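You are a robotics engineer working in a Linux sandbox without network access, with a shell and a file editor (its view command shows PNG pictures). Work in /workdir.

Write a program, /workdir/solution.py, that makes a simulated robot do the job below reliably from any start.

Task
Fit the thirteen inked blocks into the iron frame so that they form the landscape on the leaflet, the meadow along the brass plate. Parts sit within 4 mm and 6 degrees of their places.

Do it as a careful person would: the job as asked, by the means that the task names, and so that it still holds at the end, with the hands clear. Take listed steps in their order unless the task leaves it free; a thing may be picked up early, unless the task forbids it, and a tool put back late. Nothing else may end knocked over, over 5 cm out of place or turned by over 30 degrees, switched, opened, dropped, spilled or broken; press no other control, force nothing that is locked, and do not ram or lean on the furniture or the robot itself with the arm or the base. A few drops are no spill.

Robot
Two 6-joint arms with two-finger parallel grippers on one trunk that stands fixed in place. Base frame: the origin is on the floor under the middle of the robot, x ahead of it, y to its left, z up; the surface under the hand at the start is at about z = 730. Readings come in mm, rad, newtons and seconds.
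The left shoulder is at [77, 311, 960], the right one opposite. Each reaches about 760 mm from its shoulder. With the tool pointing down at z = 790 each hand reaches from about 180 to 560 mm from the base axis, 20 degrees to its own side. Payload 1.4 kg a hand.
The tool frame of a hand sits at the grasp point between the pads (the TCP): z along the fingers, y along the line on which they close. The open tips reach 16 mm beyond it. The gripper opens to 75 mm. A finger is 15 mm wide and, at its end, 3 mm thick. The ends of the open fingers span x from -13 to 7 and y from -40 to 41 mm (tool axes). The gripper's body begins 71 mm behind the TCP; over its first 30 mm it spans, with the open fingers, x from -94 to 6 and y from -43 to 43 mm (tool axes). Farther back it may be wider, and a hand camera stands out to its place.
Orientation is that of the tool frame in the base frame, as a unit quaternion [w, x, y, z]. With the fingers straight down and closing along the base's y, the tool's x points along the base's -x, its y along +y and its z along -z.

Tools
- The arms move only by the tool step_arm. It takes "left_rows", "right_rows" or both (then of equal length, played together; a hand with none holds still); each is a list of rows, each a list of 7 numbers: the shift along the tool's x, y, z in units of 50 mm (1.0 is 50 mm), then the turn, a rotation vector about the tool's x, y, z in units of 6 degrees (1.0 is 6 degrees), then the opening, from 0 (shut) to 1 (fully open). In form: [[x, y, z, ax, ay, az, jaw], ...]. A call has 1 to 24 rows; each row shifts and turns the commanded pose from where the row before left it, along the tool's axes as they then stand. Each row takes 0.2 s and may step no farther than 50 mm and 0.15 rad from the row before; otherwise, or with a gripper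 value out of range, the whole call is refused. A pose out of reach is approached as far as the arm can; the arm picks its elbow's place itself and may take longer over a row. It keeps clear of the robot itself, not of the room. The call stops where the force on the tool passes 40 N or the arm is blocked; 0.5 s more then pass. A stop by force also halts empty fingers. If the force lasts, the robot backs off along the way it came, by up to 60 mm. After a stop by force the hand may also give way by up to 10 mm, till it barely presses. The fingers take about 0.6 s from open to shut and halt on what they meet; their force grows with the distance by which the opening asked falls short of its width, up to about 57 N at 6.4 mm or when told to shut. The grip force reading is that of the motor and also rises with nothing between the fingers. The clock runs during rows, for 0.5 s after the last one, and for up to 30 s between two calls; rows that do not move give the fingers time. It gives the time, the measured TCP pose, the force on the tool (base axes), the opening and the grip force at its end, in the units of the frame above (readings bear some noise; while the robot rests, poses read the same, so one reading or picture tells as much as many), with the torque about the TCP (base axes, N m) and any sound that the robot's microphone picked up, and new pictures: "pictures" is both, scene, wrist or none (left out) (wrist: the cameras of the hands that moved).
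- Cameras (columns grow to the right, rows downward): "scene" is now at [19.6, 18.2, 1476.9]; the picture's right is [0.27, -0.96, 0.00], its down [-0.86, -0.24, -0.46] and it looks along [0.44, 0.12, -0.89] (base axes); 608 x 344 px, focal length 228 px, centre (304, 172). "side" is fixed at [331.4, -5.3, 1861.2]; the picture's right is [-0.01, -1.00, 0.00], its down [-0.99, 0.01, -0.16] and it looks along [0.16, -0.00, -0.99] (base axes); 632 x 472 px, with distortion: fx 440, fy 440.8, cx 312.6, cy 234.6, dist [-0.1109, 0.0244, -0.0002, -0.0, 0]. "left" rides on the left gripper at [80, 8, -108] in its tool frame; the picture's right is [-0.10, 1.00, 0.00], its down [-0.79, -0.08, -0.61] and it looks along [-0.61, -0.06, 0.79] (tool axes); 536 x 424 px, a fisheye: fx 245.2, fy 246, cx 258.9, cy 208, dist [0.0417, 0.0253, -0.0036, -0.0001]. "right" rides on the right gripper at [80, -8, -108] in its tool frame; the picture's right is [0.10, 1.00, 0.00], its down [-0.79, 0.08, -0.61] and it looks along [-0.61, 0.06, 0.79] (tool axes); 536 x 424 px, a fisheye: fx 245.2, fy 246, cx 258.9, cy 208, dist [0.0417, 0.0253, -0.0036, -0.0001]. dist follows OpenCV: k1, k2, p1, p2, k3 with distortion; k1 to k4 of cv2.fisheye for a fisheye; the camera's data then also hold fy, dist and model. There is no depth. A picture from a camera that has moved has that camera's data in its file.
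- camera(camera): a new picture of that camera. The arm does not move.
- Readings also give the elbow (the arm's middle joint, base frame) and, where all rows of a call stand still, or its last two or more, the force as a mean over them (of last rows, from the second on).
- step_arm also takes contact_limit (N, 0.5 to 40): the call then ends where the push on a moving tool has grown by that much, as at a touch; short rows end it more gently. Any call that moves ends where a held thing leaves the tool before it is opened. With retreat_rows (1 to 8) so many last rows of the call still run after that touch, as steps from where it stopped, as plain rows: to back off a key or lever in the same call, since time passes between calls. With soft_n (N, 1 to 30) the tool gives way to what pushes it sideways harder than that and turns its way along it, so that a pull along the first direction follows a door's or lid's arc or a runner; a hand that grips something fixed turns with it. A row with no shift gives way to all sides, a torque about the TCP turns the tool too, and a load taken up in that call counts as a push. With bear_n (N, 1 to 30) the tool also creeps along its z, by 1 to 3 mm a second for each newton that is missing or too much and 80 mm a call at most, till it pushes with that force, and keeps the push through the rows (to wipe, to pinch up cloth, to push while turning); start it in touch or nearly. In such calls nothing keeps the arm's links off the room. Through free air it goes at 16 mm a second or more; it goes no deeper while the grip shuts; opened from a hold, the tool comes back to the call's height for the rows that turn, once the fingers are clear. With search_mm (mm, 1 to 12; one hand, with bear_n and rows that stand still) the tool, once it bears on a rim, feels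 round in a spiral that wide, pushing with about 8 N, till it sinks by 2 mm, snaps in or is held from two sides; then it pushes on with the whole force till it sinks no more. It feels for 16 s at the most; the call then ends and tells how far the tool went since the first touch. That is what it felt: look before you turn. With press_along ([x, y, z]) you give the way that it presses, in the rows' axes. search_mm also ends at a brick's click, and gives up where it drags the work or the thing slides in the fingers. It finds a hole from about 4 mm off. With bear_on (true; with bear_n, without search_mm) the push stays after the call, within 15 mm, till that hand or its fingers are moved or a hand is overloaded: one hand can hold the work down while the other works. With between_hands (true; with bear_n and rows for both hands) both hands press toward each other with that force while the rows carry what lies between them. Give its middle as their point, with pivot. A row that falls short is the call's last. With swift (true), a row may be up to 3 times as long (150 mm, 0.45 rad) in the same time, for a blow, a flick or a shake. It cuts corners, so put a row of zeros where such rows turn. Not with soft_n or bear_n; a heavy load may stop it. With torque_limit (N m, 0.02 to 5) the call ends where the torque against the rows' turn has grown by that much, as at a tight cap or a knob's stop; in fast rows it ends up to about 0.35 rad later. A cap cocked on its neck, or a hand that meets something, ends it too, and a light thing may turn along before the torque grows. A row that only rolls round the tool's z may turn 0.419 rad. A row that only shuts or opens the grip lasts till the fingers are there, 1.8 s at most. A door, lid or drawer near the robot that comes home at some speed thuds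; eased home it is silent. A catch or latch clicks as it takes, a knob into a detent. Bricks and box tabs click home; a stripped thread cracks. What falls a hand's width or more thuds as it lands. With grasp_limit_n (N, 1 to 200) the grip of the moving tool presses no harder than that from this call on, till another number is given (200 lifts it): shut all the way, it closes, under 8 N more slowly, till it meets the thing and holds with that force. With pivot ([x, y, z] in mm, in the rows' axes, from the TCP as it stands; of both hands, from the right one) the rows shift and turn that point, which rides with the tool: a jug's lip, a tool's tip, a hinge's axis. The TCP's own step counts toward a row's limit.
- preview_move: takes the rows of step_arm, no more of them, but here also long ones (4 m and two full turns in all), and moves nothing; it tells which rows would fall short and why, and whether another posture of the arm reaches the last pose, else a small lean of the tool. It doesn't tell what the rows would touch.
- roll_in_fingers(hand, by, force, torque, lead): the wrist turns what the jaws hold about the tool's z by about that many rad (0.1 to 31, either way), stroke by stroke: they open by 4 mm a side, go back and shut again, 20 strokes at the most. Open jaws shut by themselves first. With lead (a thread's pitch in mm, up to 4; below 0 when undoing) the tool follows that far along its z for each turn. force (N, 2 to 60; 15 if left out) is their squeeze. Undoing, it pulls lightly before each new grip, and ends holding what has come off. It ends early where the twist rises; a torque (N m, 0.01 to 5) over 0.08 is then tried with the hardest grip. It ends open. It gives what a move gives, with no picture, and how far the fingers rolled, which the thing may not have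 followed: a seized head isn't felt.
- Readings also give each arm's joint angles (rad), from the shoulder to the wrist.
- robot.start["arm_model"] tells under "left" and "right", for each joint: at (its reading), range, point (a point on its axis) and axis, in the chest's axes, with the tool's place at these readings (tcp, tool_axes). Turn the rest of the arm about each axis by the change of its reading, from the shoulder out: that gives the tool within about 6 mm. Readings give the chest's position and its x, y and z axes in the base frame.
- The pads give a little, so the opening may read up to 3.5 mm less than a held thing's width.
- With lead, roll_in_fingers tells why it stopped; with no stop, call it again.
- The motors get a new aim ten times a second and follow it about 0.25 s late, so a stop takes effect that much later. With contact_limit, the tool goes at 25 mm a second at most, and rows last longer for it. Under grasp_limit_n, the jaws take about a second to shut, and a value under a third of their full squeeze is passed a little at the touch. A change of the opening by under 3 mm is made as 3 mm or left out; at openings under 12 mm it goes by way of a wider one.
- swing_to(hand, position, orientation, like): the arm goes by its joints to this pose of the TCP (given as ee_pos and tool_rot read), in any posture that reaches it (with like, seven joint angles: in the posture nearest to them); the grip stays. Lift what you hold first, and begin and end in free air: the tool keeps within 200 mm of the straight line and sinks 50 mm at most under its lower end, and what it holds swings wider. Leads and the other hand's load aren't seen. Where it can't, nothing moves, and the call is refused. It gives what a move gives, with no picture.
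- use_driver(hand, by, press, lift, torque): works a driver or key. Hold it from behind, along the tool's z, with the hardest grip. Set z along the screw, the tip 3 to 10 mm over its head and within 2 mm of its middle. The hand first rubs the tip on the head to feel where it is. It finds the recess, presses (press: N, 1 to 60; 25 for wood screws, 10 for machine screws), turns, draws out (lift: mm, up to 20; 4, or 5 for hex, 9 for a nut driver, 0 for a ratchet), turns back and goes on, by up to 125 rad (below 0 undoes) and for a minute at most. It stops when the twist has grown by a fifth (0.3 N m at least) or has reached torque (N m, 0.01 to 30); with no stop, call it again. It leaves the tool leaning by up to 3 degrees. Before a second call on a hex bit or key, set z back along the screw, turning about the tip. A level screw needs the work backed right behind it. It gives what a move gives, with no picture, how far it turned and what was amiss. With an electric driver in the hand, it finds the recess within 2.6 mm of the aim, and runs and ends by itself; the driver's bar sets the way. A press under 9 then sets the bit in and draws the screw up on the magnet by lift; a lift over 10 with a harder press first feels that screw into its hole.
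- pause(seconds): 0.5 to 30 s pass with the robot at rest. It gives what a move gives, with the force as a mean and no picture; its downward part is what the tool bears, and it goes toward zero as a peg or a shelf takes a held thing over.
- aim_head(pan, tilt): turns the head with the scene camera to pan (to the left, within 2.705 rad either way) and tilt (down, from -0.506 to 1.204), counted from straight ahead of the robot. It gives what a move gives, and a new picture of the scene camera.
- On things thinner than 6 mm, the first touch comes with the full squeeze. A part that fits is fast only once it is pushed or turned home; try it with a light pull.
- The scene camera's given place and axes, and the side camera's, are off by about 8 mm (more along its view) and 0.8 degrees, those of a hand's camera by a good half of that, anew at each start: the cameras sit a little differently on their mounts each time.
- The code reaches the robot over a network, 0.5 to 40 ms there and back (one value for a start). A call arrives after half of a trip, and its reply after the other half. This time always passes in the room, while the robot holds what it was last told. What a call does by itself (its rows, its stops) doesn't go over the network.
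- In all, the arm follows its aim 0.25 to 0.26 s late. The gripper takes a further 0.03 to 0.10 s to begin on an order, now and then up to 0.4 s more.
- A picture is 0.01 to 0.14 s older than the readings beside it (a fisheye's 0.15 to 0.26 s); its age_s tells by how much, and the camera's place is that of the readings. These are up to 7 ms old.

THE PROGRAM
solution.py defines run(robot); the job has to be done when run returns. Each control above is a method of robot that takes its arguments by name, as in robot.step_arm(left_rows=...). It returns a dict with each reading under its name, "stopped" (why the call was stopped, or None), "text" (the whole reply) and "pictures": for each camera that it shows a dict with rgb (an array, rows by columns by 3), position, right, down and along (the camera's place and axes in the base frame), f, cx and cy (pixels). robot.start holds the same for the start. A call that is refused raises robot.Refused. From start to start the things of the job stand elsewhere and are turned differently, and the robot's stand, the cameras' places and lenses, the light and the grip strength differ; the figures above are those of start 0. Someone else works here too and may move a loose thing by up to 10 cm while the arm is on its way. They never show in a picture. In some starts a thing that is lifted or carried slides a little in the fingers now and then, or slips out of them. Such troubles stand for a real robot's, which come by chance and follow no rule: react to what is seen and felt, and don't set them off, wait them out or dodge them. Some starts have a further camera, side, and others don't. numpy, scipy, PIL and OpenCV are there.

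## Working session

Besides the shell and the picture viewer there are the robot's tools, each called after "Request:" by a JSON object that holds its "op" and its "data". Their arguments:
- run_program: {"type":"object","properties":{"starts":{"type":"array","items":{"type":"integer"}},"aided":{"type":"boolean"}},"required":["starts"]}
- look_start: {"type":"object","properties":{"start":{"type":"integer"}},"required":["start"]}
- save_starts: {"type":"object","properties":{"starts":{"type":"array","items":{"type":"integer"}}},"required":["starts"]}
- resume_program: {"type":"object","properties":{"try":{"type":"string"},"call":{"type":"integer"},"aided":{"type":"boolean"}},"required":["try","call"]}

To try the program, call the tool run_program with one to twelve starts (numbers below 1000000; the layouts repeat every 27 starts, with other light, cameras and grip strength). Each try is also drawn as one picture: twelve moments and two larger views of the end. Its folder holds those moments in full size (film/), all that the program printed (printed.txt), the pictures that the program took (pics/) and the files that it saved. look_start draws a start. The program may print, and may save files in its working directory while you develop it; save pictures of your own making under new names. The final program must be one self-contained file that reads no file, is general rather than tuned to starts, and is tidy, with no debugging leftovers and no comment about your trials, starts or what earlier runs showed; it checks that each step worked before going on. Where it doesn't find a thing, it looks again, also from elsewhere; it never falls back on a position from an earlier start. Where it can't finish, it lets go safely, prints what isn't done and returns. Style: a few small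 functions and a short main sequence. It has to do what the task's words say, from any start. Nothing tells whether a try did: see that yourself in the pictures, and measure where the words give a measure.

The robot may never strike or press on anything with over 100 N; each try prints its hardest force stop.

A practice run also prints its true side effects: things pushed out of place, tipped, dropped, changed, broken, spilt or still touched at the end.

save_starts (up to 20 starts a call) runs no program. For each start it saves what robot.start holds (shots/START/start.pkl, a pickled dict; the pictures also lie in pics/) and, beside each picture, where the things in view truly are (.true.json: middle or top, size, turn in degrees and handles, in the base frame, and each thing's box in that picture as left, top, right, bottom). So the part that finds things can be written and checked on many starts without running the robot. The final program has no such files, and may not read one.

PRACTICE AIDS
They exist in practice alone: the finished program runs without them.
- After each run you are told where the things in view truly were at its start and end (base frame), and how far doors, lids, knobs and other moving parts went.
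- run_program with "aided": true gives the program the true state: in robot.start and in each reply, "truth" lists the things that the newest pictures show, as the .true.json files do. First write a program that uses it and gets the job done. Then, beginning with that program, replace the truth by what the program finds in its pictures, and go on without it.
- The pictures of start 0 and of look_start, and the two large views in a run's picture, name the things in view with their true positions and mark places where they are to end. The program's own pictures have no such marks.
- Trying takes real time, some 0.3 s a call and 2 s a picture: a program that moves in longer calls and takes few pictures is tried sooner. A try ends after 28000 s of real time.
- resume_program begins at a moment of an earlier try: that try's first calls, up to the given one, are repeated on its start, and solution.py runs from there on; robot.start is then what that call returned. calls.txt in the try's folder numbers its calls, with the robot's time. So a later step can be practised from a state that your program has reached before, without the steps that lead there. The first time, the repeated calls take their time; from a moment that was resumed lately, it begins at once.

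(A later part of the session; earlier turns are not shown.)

View /workdir/v/m0.jpg

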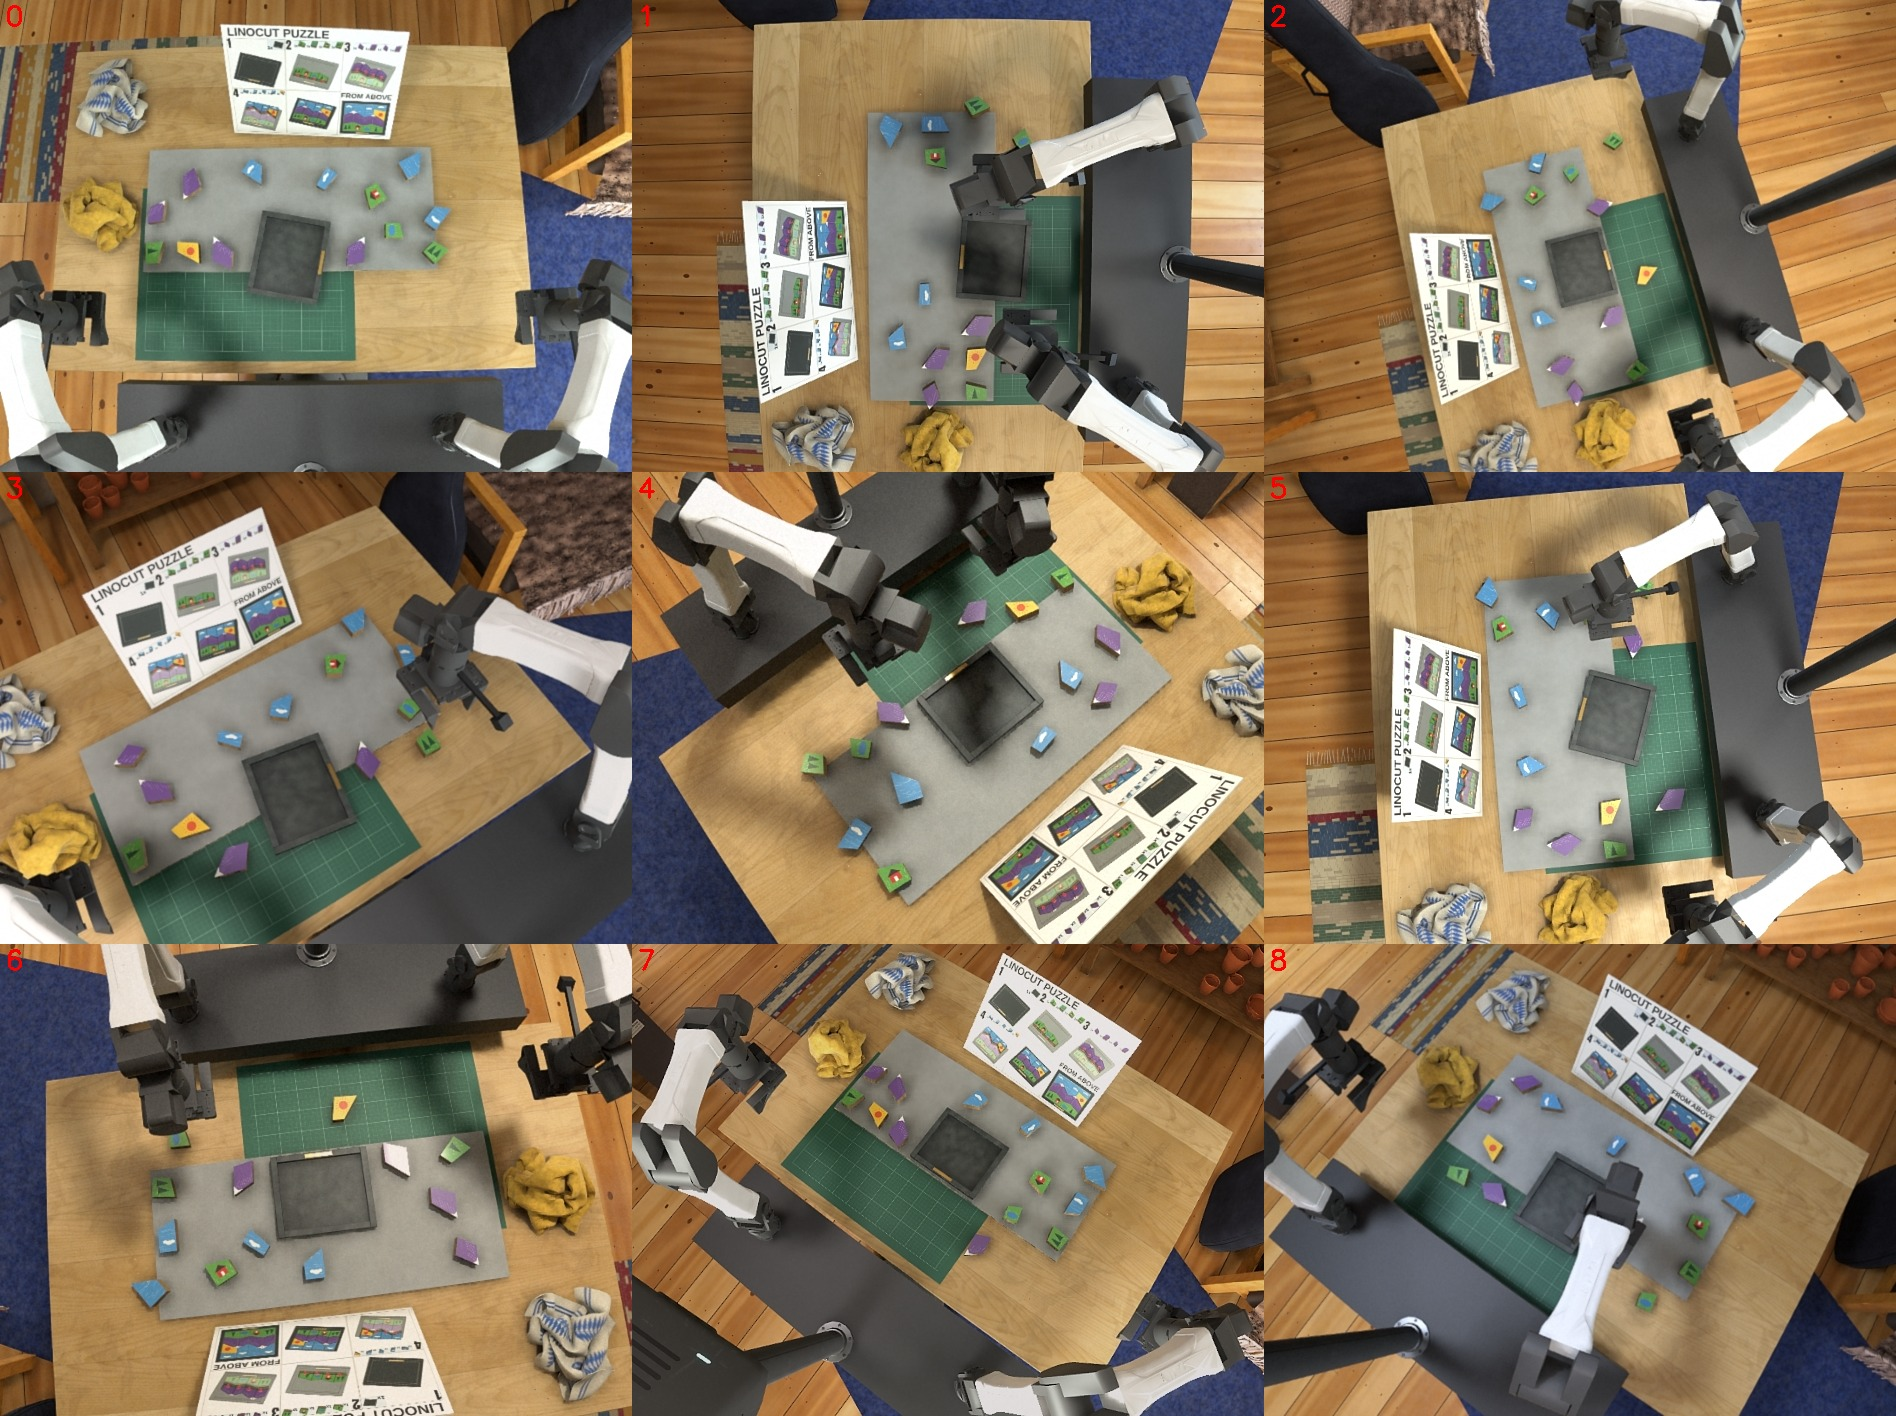

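View /workdir/v/m1.jpg

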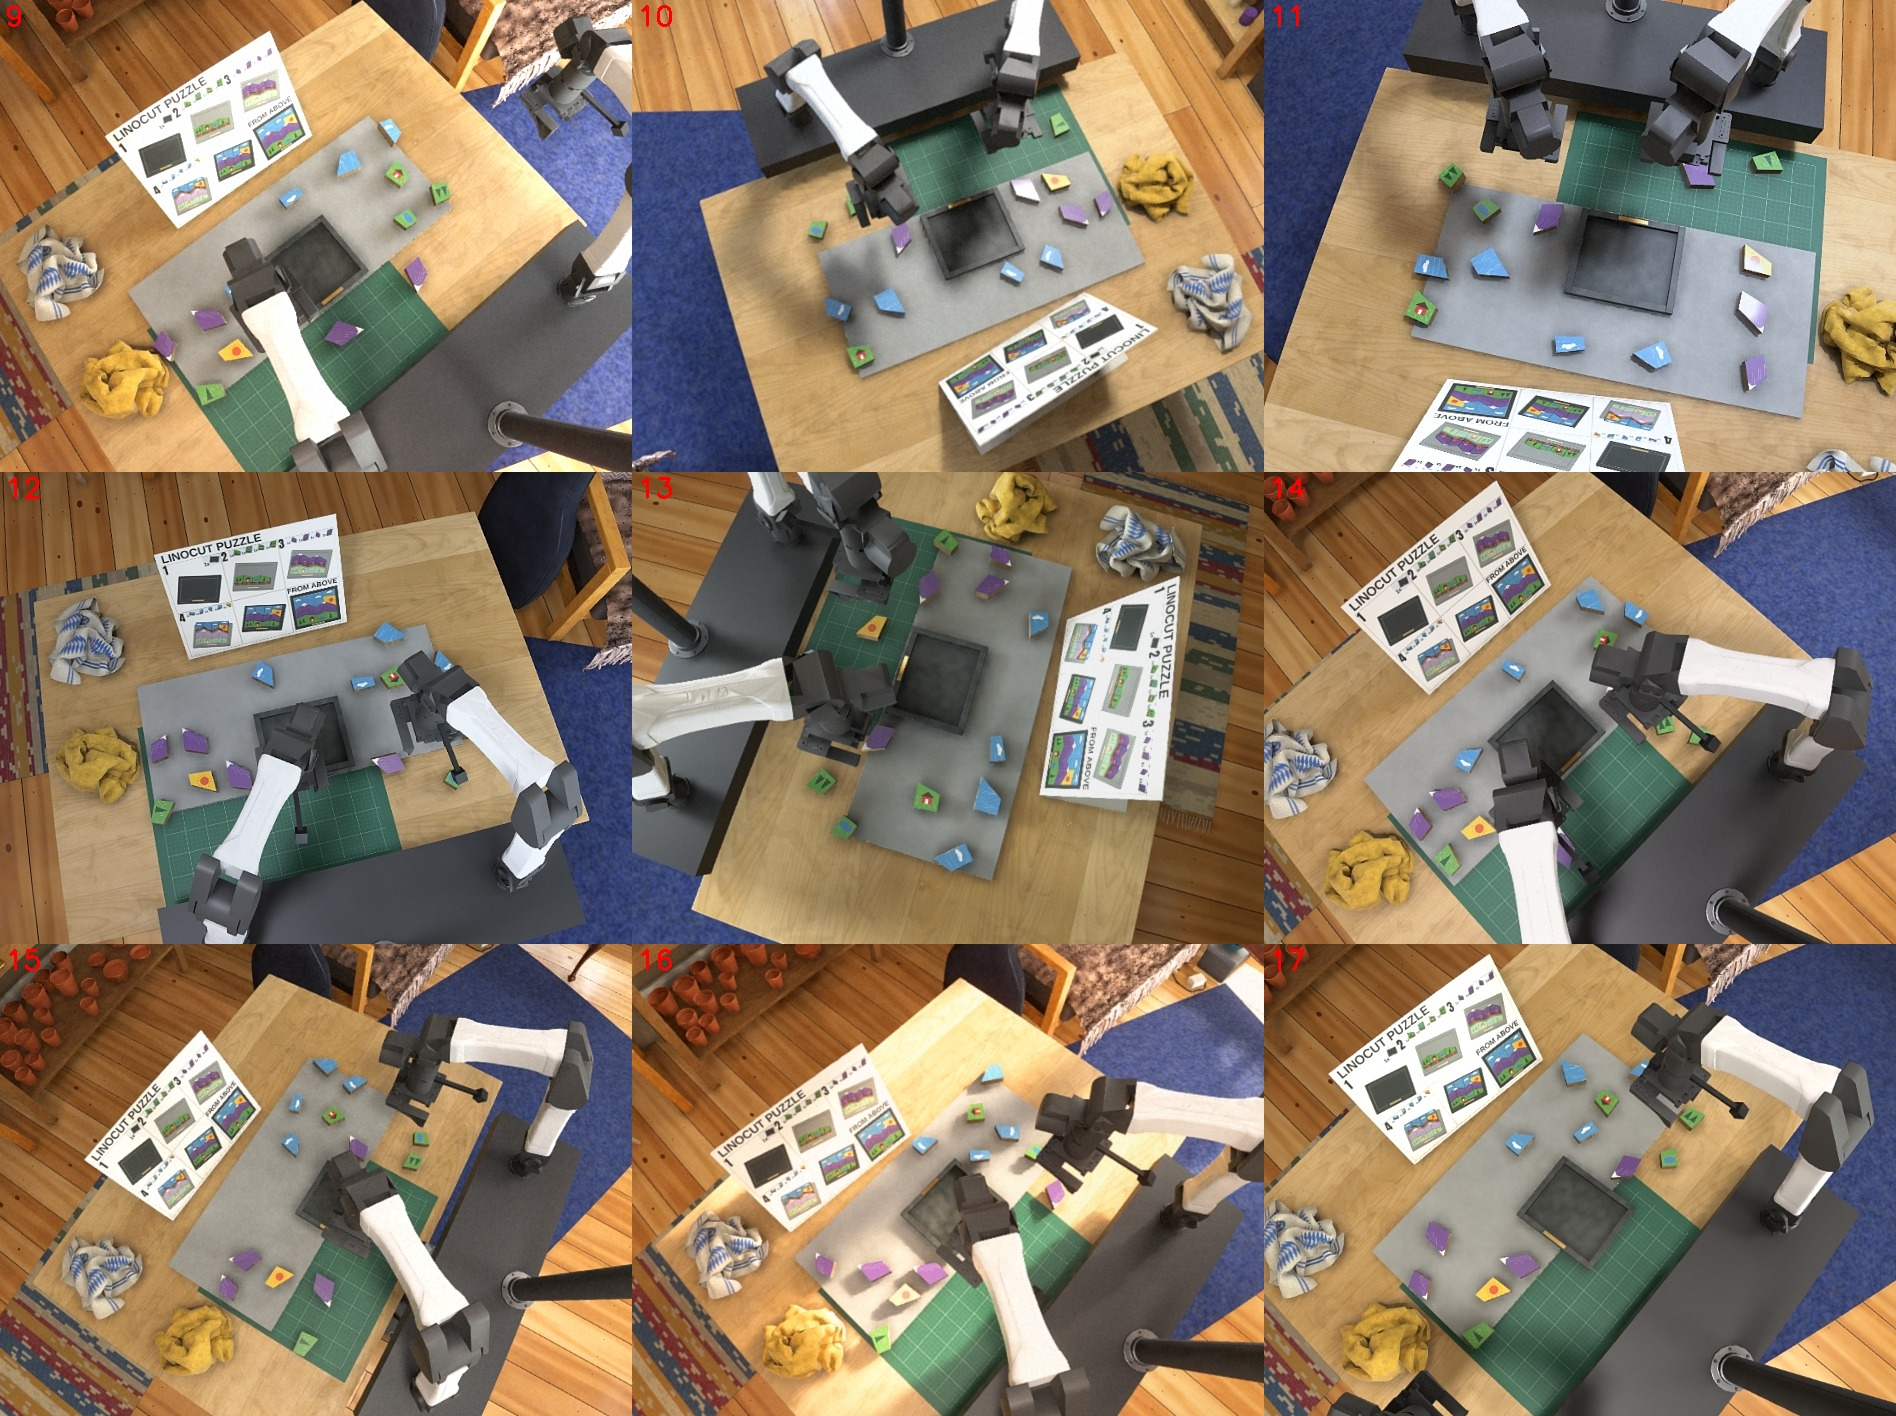

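```bash
cd /workdir; cat > truth.py <<'E'
import json,pickle
SZ=[(41,51),(49,51),(37,45),(53,45),(41,75),(49,79),(37,63),(53,69),(41,61),(49,69),(37,69),(53,59),(53,31)]
NM=['M0','M1','M2','M3','P0','P1','P2','P3','S0','S1','S2','SUN','S3']
def key(t):
    if 'block' in t['name']:
        s=(round(t['size'][0]),round(t['size'][1]))
        return NM[SZ.index(s)] if s in SZ else (t['name'],s)
    return t['name']
def load(s):
    T={}
    import glob
    for f in glob.glob(f'/workdir/shots/{s}/pics/000_*.true.json'):
        for t in json.load(open(f))['things']: T[key(t)]=t
    return T
E
python3 -c "
from truth import *
import numpy as np
for s in range(27):
    T=load(s)
    f=T['iron frame']
    print(s,'F',f['centre'][:2],f['yaw'],f['tilt'],'n',sum(k in NM for k in T),[k for k in T if k not in NM and k!='iron frame'],'tilted',[(k,T[k]['tilt']) for k in NM if k in T and T[k]['tilt']], 'maxx',max(T[k]['centre'][0] for k in NM if k in T),'minx',min(T[k]['centre'][0] for k in NM if k in T), 'maxreach', round(max(min(np.hypot(T[k]['centre'][0]-60,T[k]['centre'][1]-y) for y in (300,-300)) for k in NM if k in T)))
"
python3 -c "
import cv2
a=cv2.imread('shots/4/pics/000_side.png')
import numpy as np
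M=cv2.getRotationMatrix2D((480,370),-140,5); M[:,2]+=np.array([700-480,500-370])
cv2.imwrite('v/a.png',cv2.warpAffine(a,M,(1400,1000),flags=cv2.INTER_CUBIC))
"
```

```text
0 F [460.0, 50.0] -11.0 0 n 13 ['yellow t-shirt'] tilted [] maxx 697.0 minx 471.0 maxreach 650
1 F [379.0, -3.0] 86.0 0 n 13 ['gray project board'] tilted [('M0', 15)] maxx 649.0 minx 309.0 maxreach 590
2 F [472.0, 0.0] -90.0 0 n 13 ['yellow t-shirt'] tilted [('P0', 10)] maxx 690.0 minx 268.0 maxreach 653
3 F [428.0, 98.0] -8.0 0 n 13 ['yellow t-shirt', 'gray project board'] tilted [('P0', 9), ('S2', 16)] maxx 726.0 minx 371.0 maxreach 668
4 F [472.0, 0.0] -90.0 0 n 13 ['gray project board'] tilted [('M0', 11), ('M3', 15), ('SUN', 11)] maxx 639.0 minx 299.0 maxreach 619
5 F [392.0, 19.0] 70.0 0 n 13 ['gray project board', 'yellow t-shirt'] tilted [] maxx 682.0 minx 271.0 maxreach 624
6 F [472.0, -50.0] -90.0 0 n 13 ['yellow t-shirt', 'gray project board'] tilted [('S1', 9)] maxx 638.0 minx 289.0 maxreach 602
7 F [522.0, 50.0] -90.0 0 n 13 ['yellow t-shirt'] tilted [] maxx 701.0 minx 337.0 maxreach 681
8 F [413.0, -87.0] 3.0 0 n 13 ['yellow t-shirt', 'gray project board'] tilted [] maxx 670.0 minx 312.0 maxreach 632
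9 F [472.0, 100.0] -90.0 0 n 13 ['gray project board', 'yellow t-shirt'] tilted [('S2', 17)] maxx 643.0 minx 303.0 maxreach 644
10 F [472.0, 0.0] -90.0 0 n 13 ['gray project board'] tilted [] maxx 652.0 minx 277.0 maxreach 598
11 F [472.0, 100.0] -90.0 0 n 13 ['gray project board'] tilted [('M0', 17)] maxx 654.0 minx 204.0 maxreach 654
12 F [472.0, 50.0] -90.0 0 n 13 ['gray project board'] tilted [('M0', 16), ('P0', 21), ('S2', 14)] maxx 683.0 minx 299.0 maxreach 627
13 F [472.0, 100.0] -90.0 0 n 13 ['gray project board'] tilted [] maxx 659.0 minx 287.0 maxreach 644
14 F [472.0, 0.0] -90.0 0 n 13 ['gray project board'] tilted [] maxx 646.0 minx 218.0 maxreach 636
15 F [421.0, -3.0] 179.0 4 n 13 ['gray project board'] tilted [] maxx 699.0 minx 311.0 maxreach 646
16 F [489.0, 7.0] 89.0 0 n 13 ['gray project board'] tilted [] maxx 679.0 minx 309.0 maxreach 648
17 F [404.0, -54.0] -176.0 0 n 13 ['yellow t-shirt', 'gray project board'] tilted [('S2', 14)] maxx 644.0 minx 322.0 maxreach 595
18 F [425.0, 106.0] 170.0 0 n 13 ['gray project board'] tilted [('S1', 13)] maxx 713.0 minx 232.0 maxreach 660
19 F [522.0, 50.0] -90.0 0 n 13 ['gray project board'] tilted [('S2', 18)] maxx 724.0 minx 299.0 maxreach 664
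20 F [472.0, 100.0] -90.0 0 n 13 ['yellow t-shirt'] tilted [('M3', 12)] maxx 664.0 minx 300.0 maxreach 654
21 F [472.0, 100.0] -90.0 0 n 13 ['gray project board'] tilted [('M3', 14)] maxx 647.0 minx 370.0 maxreach 611
22 F [405.0, 51.0] 169.0 0 n 13 ['gray project board'] tilted [] maxx 707.0 minx 202.0 maxreach 649
23 F [432.0, 97.0] 1.0 0 n 13 ['gray project board'] tilted [] maxx 668.0 minx 294.0 maxreach 617
24 F [446.0, -7.0] -84.0 0 n 13 ['gray project board'] tilted [] maxx 664.0 minx 287.0 maxreach 631
25 F [403.0, 47.0] -1.0 0 n 13 ['gray project board'] tilted [('S2', 12)] maxx 693.0 minx 290.0 maxreach 633
26 F [450.0, 44.0] -92.0 0 n 13 ['yellow t-shirt', 'gray project board'] tilted [('M2', 17)] maxx 647.0 minx 323.0 maxreach 603
```

```bash
cd /workdir; cat > kin.py <<'E'
import numpy as np
from scipy.spatial.transform import Rotation as Rot
def rv(v): return Rot.from_rotvec(v).as_matrix()
def lg(R): return Rot.from_matrix(R).as_rotvec()
def T(R=np.eye(3),p=(0,0,0)):
    M=np.eye(4); M[:3,:3]=R; M[:3,3]=p; return M
inv=np.linalg.inv
def quat(q): return Rot.from_quat([q[1],q[2],q[3],q[0]]).as_matrix()
def pose(r,h): return T(quat(r[h+'_tool_rot']),r[h+'_ee_pos'])
def campose(p): 
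    R=np.array([p['right'],p['down'],p['along']]).T
    U,_,V=np.linalg.svd(R); return T(U@V,p['position'])
def down(p,yaw=0,tilt=0,lean=0):
    R=rv([0,0,yaw])@rv([lean,0,0])@rv([0,-tilt,0])@np.diag([-1.,1,-1])
    return T(R,p)
class Kin:
    def __init__(s,start,h):
        m=start['arm_model'][h]; k=[0,1,3,4,5,6]
        s.k=k
        C=T(np.array(start['chest axes']).T,start['chest position'])
        s.q0=np.array(m['at'])[k]; s.lim=np.array(m['range'])[k]
        s.pt=np.array(m['point'])[k]@C[:3,:3].T+C[:3,3]; s.ax=np.array(m['axis'])[k]@C[:3,:3].T
        s.ax/=np.linalg.norm(s.ax,axis=1)[:,None]
        s.T0=C@T(np.array(m['tool_axes']).T,m['tcp'])
    def fk(s,q):
        M=np.eye(4); A=[];P=[]
        Rs=rv(s.ax*(q-s.q0)[:,None])
        for i in range(6):
            A.append(M[:3,:3]@s.ax[i]); P.append(M[:3,:3]@s.pt[i]+M[:3,3])
            M=M@T(Rs[i],s.pt[i]-Rs[i]@s.pt[i])
        M=M@s.T0; A=np.array(A);P=np.array(P)
        J=np.vstack([np.cross(A,M[:3,3]-P).T,A.T])
        return M,J
    def ik(s,G,q=None,margin=0.03,n=40):
        q=(s.q0 if q is None else q).copy()
        W=np.array([1,1,1,200,200,200.])
        for _ in range(n):
            M,J=s.fk(q)
            e=np.r_[G[:3,3]-M[:3,3],lg(G[:3,:3]@M[:3,:3].T)]*W
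            if np.abs(e).max()<.05: break
            Jw=J*W[:,None]
            d=np.linalg.solve(Jw.T@Jw+25*np.eye(6),Jw.T@e)
            d*=min(1,.5/np.abs(d).max())
            q=np.clip(q+d,s.lim[:,0]+margin,s.lim[:,1]-margin)
        return q,np.linalg.norm(e)
E
python3 -c "
from kin import *
import pickle
np.set_printoptions(precision=2,suppress=True,linewidth=200)
d=pickle.load(open('shots/0/start.pkl','rb'))
K=Kin(d,'left')
q=np.array([0,0,np.pi/2,np.pi/2,np.pi/2,0])
print(K.fk(q)[0])
for h in ('left','right'):
  K=Kin(d,h)
  M=np.eye(4);Rs=rv(K.ax*(q-K.q0)[:,None])
  for i in range(6):
    print(M[:3,:3]@K.pt[i]+M[:3,3],M[:3,:3]@K.ax[i]); M=M@T(Rs[i],K.pt[i]-Rs[i]@K.pt[i])
K=Kin(d,'left')
for yaw in (0,45,90,115):
  for tilt in (-30,-15,0,15,30,40,45):
    best=None;mn=None
    qq=None
    for r in range(100,760,5):
        qq,e=K.ik(down([60+r,300,765],np.radians(yaw),np.radians(tilt)),qq)
        if e<1: best=(r,qq); mn=mn or r
    print(yaw,tilt,mn,best)
"

```

```text
[[  -1.      0.      0.    280.93]
 [   0.      1.     -0.    299.85]
 [  -0.      0.     -1.   1043.62]
 [   0.      0.      0.      1.  ]]
[ 60.02 299.98 919.  ] [ 0.  0. -1.]
[ 80.02 299.99 959.9 ] [0. 1. 0.]
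[  79.97  299.95 1223.86] [ 0.  1. -0.]
[ 325.02  299.78 1283.95] [ 0.  1. -0.]
[ 364.47  299.88 1209.92] [ 1. -0.  0.]
[ 325.01  299.8  1174.64] [-0.  0.  1.]
[  59.78 -300.02  919.  ] [0. 0. 1.]
[  79.8  -300.01  959.9 ] [0. 1. 0.]
[  79.74 -300.05 1223.9 ] [0. 1. 0.]
[ 324.74 -300.13 1283.97] [0. 1. 0.]
[ 364.24 -300.17 1209.92] [-1.  0. -0.]
[ 324.75 -300.15 1174.67] [ 0. -0. -1.]
0 -30 100 (350, array([-0.  ,  1.27,  0.9 ,  1.5 ,  1.57, -0.  ]))
0 -15 100 (425, array([-0.  ,  1.37,  0.54,  1.49,  1.57, -0.  ]))
0 0 100 (490, array([-0.  ,  1.45,  0.31,  1.38,  1.57, -0.  ]))
0 15 120 (555, array([-0.  ,  1.48,  0.24,  1.16,  1.57, -0.  ]))
0 30 190 (615, array([-0.  ,  1.41,  0.42,  0.78,  1.57,  0.  ]))
0 40 235 (655, array([-0.  ,  1.46,  0.4 ,  0.58,  1.57,  0.  ]))
0 45 255 (675, array([-0.  ,  1.54,  0.28,  0.54,  1.57,  0.  ]))
45 -30 100 (395, array([-0.18,  1.34,  0.74,  1.5 ,  1.28,  0.54]))
45 -15 100 (450, array([-0.12,  1.37,  0.55,  1.43,  1.41,  0.65]))
45 0 100 (500, array([-0.06,  1.39,  0.42,  1.32,  1.57,  0.73]))
45 15 115 (545, array([0.  , 1.37, 0.45, 1.13, 1.75, 0.77]))
45 30 150 (590, array([0.06, 1.4 , 0.42, 0.95, 1.95, 0.77]))
45 40 170 (620, array([0.09, 1.5 , 0.29, 0.86, 2.09, 0.74]))
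45 45 175 (630, array([0.11, 1.43, 0.46, 0.69, 2.15, 0.72]))
90 -30 100 (510, array([-0.23,  1.48,  0.43,  1.37,  1.06,  1.3 ]))
90 -15 100 (525, array([-0.16,  1.48,  0.32,  1.39,  1.31,  1.4 ]))
90 0 100 (530, array([-0.08,  1.39,  0.43,  1.32,  1.57,  1.49]))
90 15 100 (535, array([0.  , 1.47, 0.24, 1.43, 1.83, 1.57]))
90 30 105 (530, array([0.08, 1.48, 0.24, 1.46, 2.09, 1.67]))
90 40 195 (520, array([0.14, 1.43, 0.39, 1.44, 2.26, 1.75]))
90 45 245 (515, array([0.17, 1.45, 0.38, 1.47, 2.34, 1.8 ]))
115 -30 100 (585, array([-0.2 ,  1.5 ,  0.38,  1.13,  1.06,  1.84]))
115 -15 100 (570, array([-0.14,  1.43,  0.41,  1.22,  1.32,  1.87]))
115 0 115 (550, array([-0.08,  1.41,  0.39,  1.34,  1.57,  1.93]))
115 15 100 (525, array([0.  , 1.44, 0.31, 1.51, 1.81, 2.02]))
115 30 None None
115 40 None None
115 45 None None
```

```bash
cd /workdir; cat > exp_head.py <<'E'
import pickle,os,time
LOG=[]
def rows_to(A,B,jaw,step=40,turn=.12):
    n=max(1,int(np.ceil(max(np.linalg.norm(B[:3,3]-A[:3,3])/step,np.linalg.norm(lg(A[:3,:3].T@B[:3,:3]))/turn))))
    w=lg(A[:3,:3].T@B[:3,:3])/n; d=(B[:3,3]-A[:3,3])/n
    R=A[:3,:3]; rows=[]
    for i in range(n):
        rows.append([*map(float,R.T@d/50),*map(float,w/np.radians(6)),float(jaw)]); R=R@rv(w)
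    return rows
def slim(r): return {k:v for k,v in r.items()}
class Arm:
    def __init__(s,robot,h):
        s.r=robot;s.h=h;s.last=robot.start;s.cmd=pose(robot.start,h);s.jaw=1
    def go(s,G,jaw=None,tag='',hold=0,step=40,turn=.12,**kw):
        if jaw is not None: s.jaw=jaw
        rows=rows_to(s.cmd,G,s.jaw,step,turn)+[[0,0,0,0,0,0,s.jaw]]*hold
        while rows:
            k=dict(kw)
            if len(rows)>24: k.pop('pictures',None)
            r=s.r.step_arm(**{s.h+'_rows':rows[:24]},**k); rows=rows[24:]
            if r['stopped']: break
        s.cmd=G; s.last=r
        M=pose(r,s.h)
        print(tag,s.h,'t',r['t'],'err',np.round(M[:3,3]-G[:3,3],1),np.round(np.degrees(lg(M[:3,:3]@G[:3,:3].T)),1),'F',r[s.h+'_ft_force'],'w',r[s.h+'_width'],r[s.h+'_grasp_force'],r['stopped'])
        LOG.append(dict(tag=tag,h=s.h,cmd=G,r=slim(r)))
        return r
    def pic(s,tag=''):
        r=s.r.camera(camera=s.h); LOG.append(dict(tag=tag,h=s.h,cmd=s.cmd,r=slim(r))); return r
def save(robot): pickle.dump((robot.start,LOG),open('log.pkl','wb'))
E
cat > exp1.py <<'E'
def run(robot):
    print(os.getcwd(),os.listdir('.'),os.path.exists('/workdir/kin.py'),[a for a in dir(robot) if a[0]!='_'])
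    L=Arm(robot,'left');R=Arm(robot,'right')
    d=np.radians
    try:
        r=L.go(L.cmd,tag='still'); print(r['text']); print(r.keys())
        r=L.go(down([400,300,900]),tag='a',pictures='wrist'); print(r['text'])
        r=L.go(L.cmd,tag='still'); r=L.go(L.cmd,tag='still')
        r=L.pic('a2'); print(r['text'])
        for i in range(6):
            G=L.cmd.copy(); G[0,3]+=1; L.go(G,tag='x+1')
        for i in range(6):
            G=L.cmd.copy(); G[0,3]-=1; L.go(G,tag='x-1')
        for i in range(6):
            G=L.cmd.copy(); G[1,3]+=1; L.go(G,tag='y+1')
        for i in range(6):
            G=L.cmd.copy(); G[1,3]-=1; L.go(G,tag='y-1')
        for i in range(6):
            G=L.cmd.copy(); G[2,3]+=1; L.go(G,tag='z+1')
        for i in range(6):
            G=L.cmd.copy(); G[2,3]-=1; L.go(G,tag='z-1')
        for p,y,t in [([420,300,850],0,-25),([470,394,800],0,0),([472,306,800],0,0),([472,218,800],0,0),([578,394,810],0,15),([640,311,810],0,30),([640,136,830],-15,38),([430,50,850],-30,-15),([460,50,790],-11,0),([460,50,790],-101,0),([460,50,790],79,0),([620,60,900],-15,35)]:
            L.go(down(p,d(y),d(t)),tag='view',hold=2,pictures='wrist')
        L.go(down([300,400,950]),tag='home')
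        for p,y,t in [([420,-250,850],0,-25),([471,-322,800],0,0),([472,-118,800],0,0),([524,-218,800],0,0),([563,-331,800],0,10),([615,-167,810],10,25),([670,-278,820],0,38),([620,-48,830],20,38),([440,30,800],30,0),([620,-50,900],15,35)]:
            R.go(down(p,d(y),d(t)),tag='view',hold=2,pictures='wrist')
        R.go(down([300,-400,950]),tag='home')
        r=robot.aim_head(pan=0,tilt=1.0); print(r['text']); LOG.append(dict(tag='head',h=None,cmd=None,r=slim(r)))
    finally:
        save(robot)
E
cat kin.py exp_head.py exp1.py > solution.py
```

```text
(no output)
```

Request:
{"op": "run_program", "data": {"starts": [0], "aided": true}}

```text
start 0: the program ran to its end; ended at 75 s after 67 calls; force stops 0; side effects: none; picture: runs/003_start0/film.png
truly, at the start (base frame, mm): iron frame middle [460.0, 50.0, 746.0], turned -11.0 degrees; meadow block middle [471.0, -322.0, 749.0], turned -137.0 degrees; mountain block middle [472.0, -118.0, 749.0], turned -94.0 degrees; sky block middle [682.0, 136.0, 749.0], turned -34.0 degrees; meadow block middle [615.0, -167.0, 749.0], turned 31.0 degrees; mountain block middle [472.0, 218.0, 749.0], turned -92.0 degrees; sky block middle [697.0, -278.0, 749.0], turned 27.0 degrees; meadow block middle [524.0, -218.0, 749.0], turned 179.0 degrees; mountain block middle [578.0, 394.0, 749.0], turned -95.0 degrees; sky block middle [563.0, -331.0, 749.0], turned 50.0 degrees; meadow block middle [472.0, 394.0, 749.0], turned -178.0 degrees; mountain block middle [653.0, 311.0, 749.0], turned 36.0 degrees; sun block middle [472.0, 306.0, 749.0], turned -85.0 degrees; sky block middle [659.0, -48.0, 749.0], turned -31.0 degrees; yellow t-shirt middle [581.0, 547.0, 763.0], its own corners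 (two of the hem, then the upper outer ends) [[628.0, 530.0, 731.0], [563.0, 535.0, 731.0], [496.0, 530.0, 731.0], [645.0, 585.0, 731.0]], the middle of its top edge [538.0, 544.0, 770.0], 18% lying open
truly, at the end (base frame, mm): iron frame middle [460.0, 50.0, 746.0], turned -11.0 degrees; meadow block middle [471.0, -322.0, 749.0], turned -137.0 degrees; mountain block middle [472.0, -118.0, 749.0], turned -94.0 degrees; sky block middle [682.0, 136.0, 749.0], turned -34.0 degrees; meadow block middle [615.0, -167.0, 749.0], turned 31.0 degrees; mountain block middle [472.0, 218.0, 749.0], turned -92.0 degrees; sky block middle [697.0, -278.0, 749.0], turned 27.0 degrees; meadow block middle [524.0, -218.0, 749.0], turned 179.0 degrees; mountain block middle [578.0, 394.0, 749.0], turned -95.0 degrees; sky block middle [563.0, -331.0, 749.0], turned 50.0 degrees; meadow block middle [472.0, 394.0, 749.0], turned -178.0 degrees; mountain block middle [653.0, 311.0, 749.0], turned 36.0 degrees; sun block middle [472.0, 306.0, 749.0], turned -85.0 degrees; sky block middle [659.0, -48.0, 749.0], turned -31.0 degrees; gray project board middle [590.0, 50.0, 734.0], turned -90.0 degrees; linocut leaflet middle [885.0, -16.0, 863.0], turned -93.0 degrees
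0.4] F [8.3, 0.0, -0.9] w 75.1 0.1 None
view left t 40.8 err [-7.8  2.4  5.7] [ 0.3 -1.5 -0.2] F [4.9, -1.5, -0.7] w 75.1 0.0 None
view left t 42.8 err [67.6 12.   7.3] [ -7.9 -19.9   3.1] F [-5.0, 3.9, -0.2] w 75.1 0.1 None
view left t 44.5 err [60.4 17.6  8. ] [ -5.1 -14.4   2.6] F [7.4, -4.2, -0.9] w 75.1 0.0 None
view left t 48.2 err [61.6 21.2  7.1] [ -5.  -14.2   4. ] F [6.8, -3.6, -0.9] w 75.1 0.1 None
view left t 51.2 err [60.3 18.5  7.8] [-19.1  -2.6 131. ] F [5.2, -2.6, -1.8] w 75.1 0.0 None
view left t 51.9 err [-100.2    8.3 -102.3] [  57.6   -5.8 -121.8] F [4.1, -3.3, -1.4] w 75.1 0.1 None
home left t 53.6 err [ 325.1 -347.6   -8.4] [  34.3  -10.8 -140.2] F [-2.5, 2.2, 1.3] w 75.1 0.0 None
view right t 55.7 err [ -5.9 -15.5   5.6] [-0.3 -4.5  0.4] F [-9.2, -1.1, -1.0] w 75.1 0.0 None
view right t 57.4 err [-11.6 -13.1   5. ] [ 0.1 -0.8 -0.3] F [7.6, 1.0, -1.2] w 75.1 0.0 None
view right t 59.5 err [-11.9 -12.4  13. ] [ 0.8 -2.3  0.5] F [-11.6, -5.0, 0.9] w 75.1 0.0 None
view right t 61.0 err [ -9.4 -14.1  15.8] [ 0.3 -2.6 -0.3] F [-11.5, -1.9, -0.5] w 75.1 0.1 None
view right t 62.5 err [-12.9 -17.    5.4] [-0.1 -0.9 -0.5] F [0.8, 0.0, -0.9] w 75.1 0.1 None
view right t 64.5 err [-13.8 -13.1  17.7] [ 0.2 -1.9  0.4] F [-5.1, -2.7, 0.0] w 75.1 0.0 None
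view right t 66.2 err [-12.8 -14.4   8.4] [-0.1 -1.2 -0.3] F [7.9, 0.1, -0.9] w 75.1 0.1 None
view right t 68.3 err [-12.  -18.1  18.3] [ 0.2 -2.2 -0.3] F [-6.3, -2.6, 0.3] w 75.1 0.0 None
view right t 69.0 err [160.1 -95.3  45.8] [ 15.2 -35.   -9.6] F [-1.9, -3.6, 0.0] w 74.8 0.1 None
view right t 71.1 err [  62.3 -142.8   85. ] [ 14.3 -33.   -8.7] F [5.7, 1.5, -0.2] w 75.1 0.1 None
home right t 74.0 err [  64.7  -66.8 -182.3] [ 14.7 -33.7  -8.9] F [-1.1, 2.1, 0.0] w 75.1 0.1 None
t: 75.2
left_ee_pos: [623.0, 53.3, 939.2]
left_tool_rot: [0.066, 0.924, 0.304, 0.223]
left_ft_force: [-2.5, 0.1, 0.5]
left_wrist_torque: [-0.04, 0.01, 0.03]
left_width: 75.1
left_grasp_force: 0.1
left_joint angles: [0.543, 1.199, 0.0, 0.274, 1.265, 1.817, -2.014]
left_elbow: [288.0, 162.9, 1056.1]
right_ee_pos: [364.6, -467.1, 767.7]
right_tool_rot: [0.289, 0.077, 0.946, 0.126]
right_ft_force: [-2.4, 2.8, 0.8]
right_wrist_torque: [-0.02, 0.05, -0.07]
right_width: 75.1
right_grasp_force: 0.1
right_joint angles: [-0.703, 0.487, 0.0, 2.241, 0.051, 1.031, -0.438]
right_elbow: [169.8, -393.1, 1193.2]
chest position: [-0.1, 0.0, 959.9]
chest axes: [[1.0, 0.0, 0.0], [0.0, 1.0, 0.0], [0.0, 0.0, 1.0]]
head pan, tilt: [0.0, 1.0]
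```

```bash
cd /workdir; ls runs runs/003_start0 runs/003_start0/pics | head -40; cat runs/003_start0/printed.txt | head -150 | cut -c1-260; head -5 runs/003_start0/calls.txt | cut -c1-300
```

```text
runs:
003_start0

runs/003_start0:
calls.txt
film
film.png
log.pkl
pics
printed.txt
solution.py

runs/003_start0/pics:
000_left.json
000_left.png
000_right.json
000_right.png
000_scene.json
000_scene.png
000_side.json
000_side.png
002_left.json
002_left.png
005_left.json
005_left.png
047_left.json
047_left.png
048_left.json
048_left.png
049_left.json
049_left.png
051_left.json
051_left.png
052_left.json
052_left.png
053_left.json
053_left.png
055_left.json
055_left.png
056_left.json
/workdir/runs/003_start0 ['.link', 'solution.py', 'printed.txt', 'pics'] True ['Refused', 'start']
still left t 0.7 err [-0.1  0.   0. ] [0. 0. 0.] F [-0.4, -0.6, 0.2] w 75.1 0.2 None
t: 0.7
left_ee_pos: [263.4, 458.3, 978.8]
left_tool_rot: [-0.007, -0.001, 1.0, 0.003]
left_ft_force: [-0.4, -0.6, 0.2]
left_mean force: [-0.13, -0.31, -0.35]
left_wrist_torque: [0.03, 0.0, -0.03]
left_width: 75.1
left_grasp_force: 0.2
left_joint angles: [-0.564, 0.089, 0.0, 1.74, 1.321, 1.583, -0.56]
left_elbow: [97.0, 322.8, 1222.9]
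right_ee_pos: [262.6, -467.1, 975.0]
right_tool_rot: [0.002, 0.002, 1.0, -0.004]
right_ft_force: [0.7, -0.2, -0.3]
right_mean force: [0.19, -0.03, -0.26]
right_wrist_torque: [-0.02, 0.02, -0.02]
right_width: 75.1
right_grasp_force: 0.0
right_joint angles: [-0.593, 0.091, 0.0, 1.749, 1.293, 1.574, -0.592]
right_elbow: [97.0, -325.0, 1223.0]
left joints allow a turn about the tool's z of: [1.396, -2.793]
chest position: [-0.1, 0.0, 959.9]
chest axes: [[1.0, 0.0, 0.0], [0.0, 1.0, 0.0], [0.0, 0.0, 1.0]]
head pan, tilt: [0.271, 1.098]
dict_keys(['stopped', 'text', 't', 'left_ee_pos', 'left_tool_rot', 'left_ft_force', 'left_mean force', 'left_wrist_torque', 'left_width', 'left_grasp_force', 'left_joint angles', 'left_elbow', 'right_ee_pos', 'right_tool_rot', 'right_ft_force', 'right_mean for
a left t 2.4 err [-2.7  1.2  4.6] [-0.1  0.   0. ] F [-8.7, -0.2, -1.9] w 75.1 0.1 None
t: 2.4
left_ee_pos: [397.3, 301.2, 904.6]
left_tool_rot: [0.0, 0.0, 1.0, -0.001]
left_ft_force: [-8.7, -0.2, -1.9]
left_wrist_torque: [-0.02, 0.0, 0.01]
left_width: 75.1
left_grasp_force: 0.1
left_joint angles: [-0.003, 0.45, 0.0, 1.573, 1.121, 1.569, -0.003]
left_elbow: [195.0, 300.0, 1198.0]
right_ee_pos: [262.4, -467.2, 975.0]
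right_tool_rot: [0.002, 0.002, 1.0, -0.004]
right_ft_force: [-0.1, 0.1, -0.7]
right_wrist_torque: [-0.01, -0.06, -0.01]
right_width: 75.1
right_grasp_force: 0.0
right_joint angles: [-0.595, 0.091, 0.0, 1.749, 1.293, 1.574, -0.592]
right_elbow: [97.0, -325.0, 1223.0]
left joints allow a turn about the tool's z of: [2.094, -2.094]
chest position: [-0.1, 0.0, 959.9]
chest axes: [[1.0, 0.0, 0.0], [0.0, 1.0, 0.0], [0.0, 0.0, 1.0]]
head pan, tilt: [0.271, 1.098]
still left t 3.1 err [-2.4 -0.4  3.5] [-0.1  0.1 -0.2] F [-4.8, 1.3, -1.0] w 75.1 0.0 None
still left t 3.9 err [-2.4 -0.5  3.5] [-0.1  0.1 -0.2] F [-4.0, 0.8, 0.0] w 75.1 0.1 None
taken
x+1 left t 4.6 err [-3.   0.2  2.8] [-0.1  0.2 -0.2] F [-8.1, 0.6, -1.4] w 75.1 0.0 None
x+1 left t 5.3 err [-2.9  0.3  2.6] [-0.1  0.2 -0.1] F [-4.2, -0.3, -1.0] w 75.1 0.0 None
x+1 left t 6.0 err [-3.8  0.3  2.4] [-0.1  0.2 -0.1] F [-4.6, 0.1, 0.0] w 75.1 0.2 None
x+1 left t 6.7 err [-3.5  0.3  2.2] [-0.1  0.1 -0.1] F [-5.9, 0.1, 0.1] w 75.1 0.0 None
x+1 left t 7.4 err [-2.6  0.3  1.8] [-0.1  0.  -0.1] F [-6.0, 0.1, -0.7] w 75.1 0.1 None
x+1 left t 8.1 err [-2.  -0.1  1.4] [-0.1 -0.1 -0.2] F [-6.1, 0.4, -0.9] w 75.1 0.1 None
x-1 left t 8.8 err [-0.9 -0.1  1.6] [-0.1 -0.1 -0.2] F [-3.9, 0.1, -0.9] w 75.1 0.0 None
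x-1 left t 9.5 err [ 0.4 -0.1  1.7] [-0.1 -0.2 -0.2] F [2.6, -0.3, 1.5] w 75.1 0.1 None
x-1 left t 10.2 err [ 1.3 -0.1  1.8] [-0.1 -0.2 -0.2] F [3.6, 0.1, 1.7] w 75.1 0.0 None
x-1 left t 10.9 err [1.4 1.2 0.9] [-0.1  0.   0. ] F [6.3, -0.4, 1.5] w 75.1 0.0 None
x-1 left t 11.6 err [ 0.6  0.3 -0.3] [-0.1  0.3 -0.1] F [3.0, -0.4, 1.5] w 75.1 0.0 None
x-1 left t 12.3 err [-0.4  0.1 -2.1] [-0.1  0.6 -0.2] F [3.6, 0.2, 0.6] w 75.1 0.1 None
y+1 left t 13.0 err [-0.5 -0.2 -1.9] [-0.1  0.7 -0.1] F [4.4, 0.8, 0.4] w 75.1 0.1 None
y+1 left t 13.7 err [-0.6 -0.7 -2. ] [-0.1  0.7  0. ] F [2.3, 0.6, -0.1] w 75.1 0.0 None
y+1 left t 14.4 err [-0.2 -1.2 -1.9] [-0.1  0.7  0. ] F [3.6, -0.1, 0.3] w 75.1 0.1 None
y+1 left t 15.1 err [-0.3 -2.  -1.9] [-0.1  0.7  0. ] F [2.6, -0.6, 0.4] w 75.1 0.0 None
y+1 left t 15.8 err [-0.6 -2.  -1.8] [-0.1  0.7  0.1] F [3.9, -1.1, 0.5] w 75.1 0.0 None
y+1 left t 16.5 err [-0.3 -2.4 -1.9] [-0.1  0.7  0.2] F [3.7, -1.5, -0.1] w 75.1 0.1 None
y-1 left t 17.2 err [-0.3 -1.8 -1.9] [-0.1  0.7  0.2] F [4.6, -0.8, 0.4] w 75.1 0.0 None
y-1 left t 17.9 err [-0.7 -0.9 -1.7] [-0.1  0.7  0.1] F [5.6, -0.6, 0.1] w 75.1 0.1 None
y-1 left t 18.6 err [-0.5 -0.9 -1.7] [-0.1  0.7  0. ] F [3.1, 0.2, 0.0] w 75.1 0.2 None
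y-1 left t 19.4 err [-0.6 -0.2 -1.8] [-0.1  0.7  0. ] F [1.8, 0.0, -0.4] w 75.1 0.1 None
y-1 left t 20.1 err [-0.5  0.7 -1.8] [-0.1  0.7  0. ] F [1.6, -0.1, -0.8] w 75.1 0.0 None
y-1 left t 20.8 err [-0.8  1.6 -2.1] [-0.1  0.7 -0.1] F [1.2, 0.9, -0.3] w 75.1 0.0 None
z+1 left t 21.5 err [-0.9  1.4 -2.9] [-0.1  0.7 -0.1] F [2.3, -0.1, -0.6] w 75.1 0.1 None
z+1 left t 22.2 err [-1.   1.3 -3.3] [-0.1  0.7 -0.1] F [1.9, 1.0, -3.3] w 75.1 0.3 None
z+1 left t 22.9 err [-1.   1.6 -4.3] [-0.1  0.8 -0.1] F [2.1, -0.5, -0.8] w 75.1 0.0 None
z+1 left t 23.6 err [-1.5  1.3 -5.2] [-0.1  0.9 -0.1] F [1.7, 0.4, -1.5] w 75.1 0.0 None
z+1 left t 24.3 err [-2.6  1.3 -6.1] [-0.1  1.  -0.1] F [-2.9, 0.1, -3.2] w 75.1 0.0 None
z+1 left t 25.0 err [-2.5  1.4 -7.1] [-0.1  1.  -0.1] F [-0.3, 0.2, -2.3] w 75.1 0.0 None
z-1 left t 25.7 err [-2.5  1.4 -6.1] [-0.1  1.  -0.1] F [-0.5, 0.0, -1.3] w 75.1 0.1 None
z-1 left t 26.4 err [-2.2  1.5 -5.1] [-0.1  0.9 -0.1] F [3.3, 0.7, -1.1] w 75.1 0.1 None
z-1 left t 27.1 err [-2.1  1.3 -4.2] [-0.1  0.9 -0.1] F [3.2, 0.8, -0.5] w 75.1 0.0 None
z-1 left t 27.8 err [-1.6  1.1 -3.3] [-0.1  0.9 -0.1] F [3.4, 0.6, -0.4] w 75.1 0.1 None
z-1 left t 28.5 err [-1.1  1.2 -2.5] [-0.1  0.8 -0.1] F [2.2, 0.7, -0.3] w 75.1 0.1 None
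z-1 left t 29.2 err [-0.4  1.5 -1.3] [-0.1  0.6 -0.1] F [3.8, 0.2, 0.1] w 75.1 0.1 None
view left t 30.5 err [ 8.9  0.7 -0.6] [-0.2 -7.2 -0.1] F [-6.2, -0.3, -0.3] w 75.1 0.0 None
view left t 32.2 err [-2.4 -2.2  1.5] [ 0.  -1.9  0.3] F [5.1, 0.6, -1.2] w 75.1 0.1 None
view left t 33.7 err [-2.3  0.2  1. ] [-0.5 -1.9 -0.2] F [4.7, 0.6, -2.0] w 75.1 0.1 None
view left t 35.2 err [-0.1 -0.2  8.3] [-0.7 -3.3 -0.1] F [-3.0, 1.0, -0.1] w 75.1 0.0 None
view left t 37.3 err [-1.8 -0.4 17.4] [ 0.2 -3.5  0.1] F [-8.2, -1.5, -0.3] w 75.1 0.0 None
view left t 38.9 err [-4.5  0.1  8. ] [-0.2 -2.  -0.4] F [8.3, 0.0, -0.9] w 75.1 0.1 None
view left t 40.8 err [-7.8  2.4  5.7] [ 0.3 -1.5 -0.2] F [4.9, -1.5, -0.7] w 75.1 0.0 None
view left t 42.8 err [67.6 12.   7.3] [ -7.9 -19.9   3.1] F [-5.0, 3.9, -0.2] w 75.1 0.1 None
view left t 44.5 err [60.4 17.6  8. ] [ -5.1 -14.4   2.6] F [7.4, -4.2, -0.9] w 75.1 0.0 None
view left t 48.2 err [61.6 21.2  7.1] [ -5.  -14.2   4. ] F [6.8, -3.6, -0.9] w 75.1 0.1 None
view left t 51.2 err [60.3 18.5  7.8] [-19.1  -2.6 131. ] F [5.2, -2.6, -1.8] w 75.1 0.0 None
view left t 51.9 err [-100.2    8.3 -102.3] [  57.6   -5.8 -121.8] F [4.1, -3.3, -1.4] w 75.1 0.1 None
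home left t 53.6 err [ 325.1 -347.6   -8.4] [  34.3  -10.8 -140.2] F [-2.5, 2.2, 1.3] w 75.1 0.0 None
view right t 55.7 err [ -5.9 -15.5   5.6] [-0.3 -4.5  0.4] F [-9.2, -1.1, -1.0] w 75.1 0.0 None
view right t 57.4 err [-11.6 -13.1   5. ] [ 0.1 -0.8 -0.3] F [7.6, 1.0, -1.2] w 75.1 0.0 None
view right t 59.5 err [-11.9 -12.4  13. ] [ 0.8 -2.3  0.5] F [-11.6, -5.0, 0.9] w 75.1 0.0 None
view right t 61.0 err [ -9.4 -14.1  15.8] [ 0.3 -2.6 -0.3] F [-11.5, -1.9, -0.5] w 75.1 0.1 None
view right t 62.5 err [-12.9 -17.    5.4] [-0.1 -0.9 -0.5] F [0.8, 0.0, -0.9] w 75.1 0.1 None
view right t 64.5 err [-13.8 -13.1  17.7] [ 0.2 -1.9  0.4] F [-5.1, -2.7, 0.0] w 75.1 0.0 None
view right t 66.2 err [-12.8 -14.4   8.4] [-0.1 -1.2 -0.3] F [7.9, 0.1, -0.9] w 75.1 0.1 None
view right t 68.3 err [-12.  -18.1  18.3] [ 0.2 -2.2 -0.3] F [-6.3, -2.6, 0.3] w 75.1 0.0 None
view right t 69.0 err [160.1 -95.3  45.8] [ 15.2 -35.   -9.6] F [-1.9, -3.6, 0.0] w 74.8 0.1 None
view right t 71.1 err [  62.3 -142.8   85. ] [ 14.3 -33.   -8.7] F [5.7, 1.5, -0.2] w 75.1 0.1 None
home right t 74.0 err [  64.7  -66.8 -182.3] [ 14.7 -33.7  -8.9] F [-1.1, 2.1, 0.0] w 75.1 0.1 None
t: 75.2
left_ee_pos: [623.0, 53.3, 939.2]
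left_tool_rot: [0.066, 0.924, 0.304, 0.223]
left_ft_force: [-2.5, 0.1, 0.5]
left_wrist_torque: [-0.04, 0.01, 0.03]
left_width: 75.1
left_grasp_force: 0.1
left_joint angles: [0.543, 1.199, 0.0, 0.274, 1.265, 1.817, -2.014]
left_elbow: [288.0, 162.9, 1056.1]
right_ee_pos: [364.6, -467.1, 767.7]
right_tool_rot: [0.289, 0.077, 0.946, 0.126]
right_ft_force: [-2.4, 2.8, 0.8]
right_wrist_torque: [-0.02, 0.05, -0.07]
right_width: 75.1
right_grasp_force: 0.1
right_joint angles: [-0.703, 0.487, 0.0, 2.241, 0.051, 1.031, -0.438]
right_elbow: [169.8, -393.1, 1193.2]
chest position: [-0.1, 0.0, 959.9]
chest axes: [[1.0, 0.0, 0.0], [0.0, 1.0, 0.0], [0.0, 0.0, 1.0]]
head pan, tilt: [0.0, 1.0]
1 0.7 s step_arm
2 2.4 s step_arm
3 3.1 s step_arm
4 3.9 s step_arm
5 3.9 s camera
```

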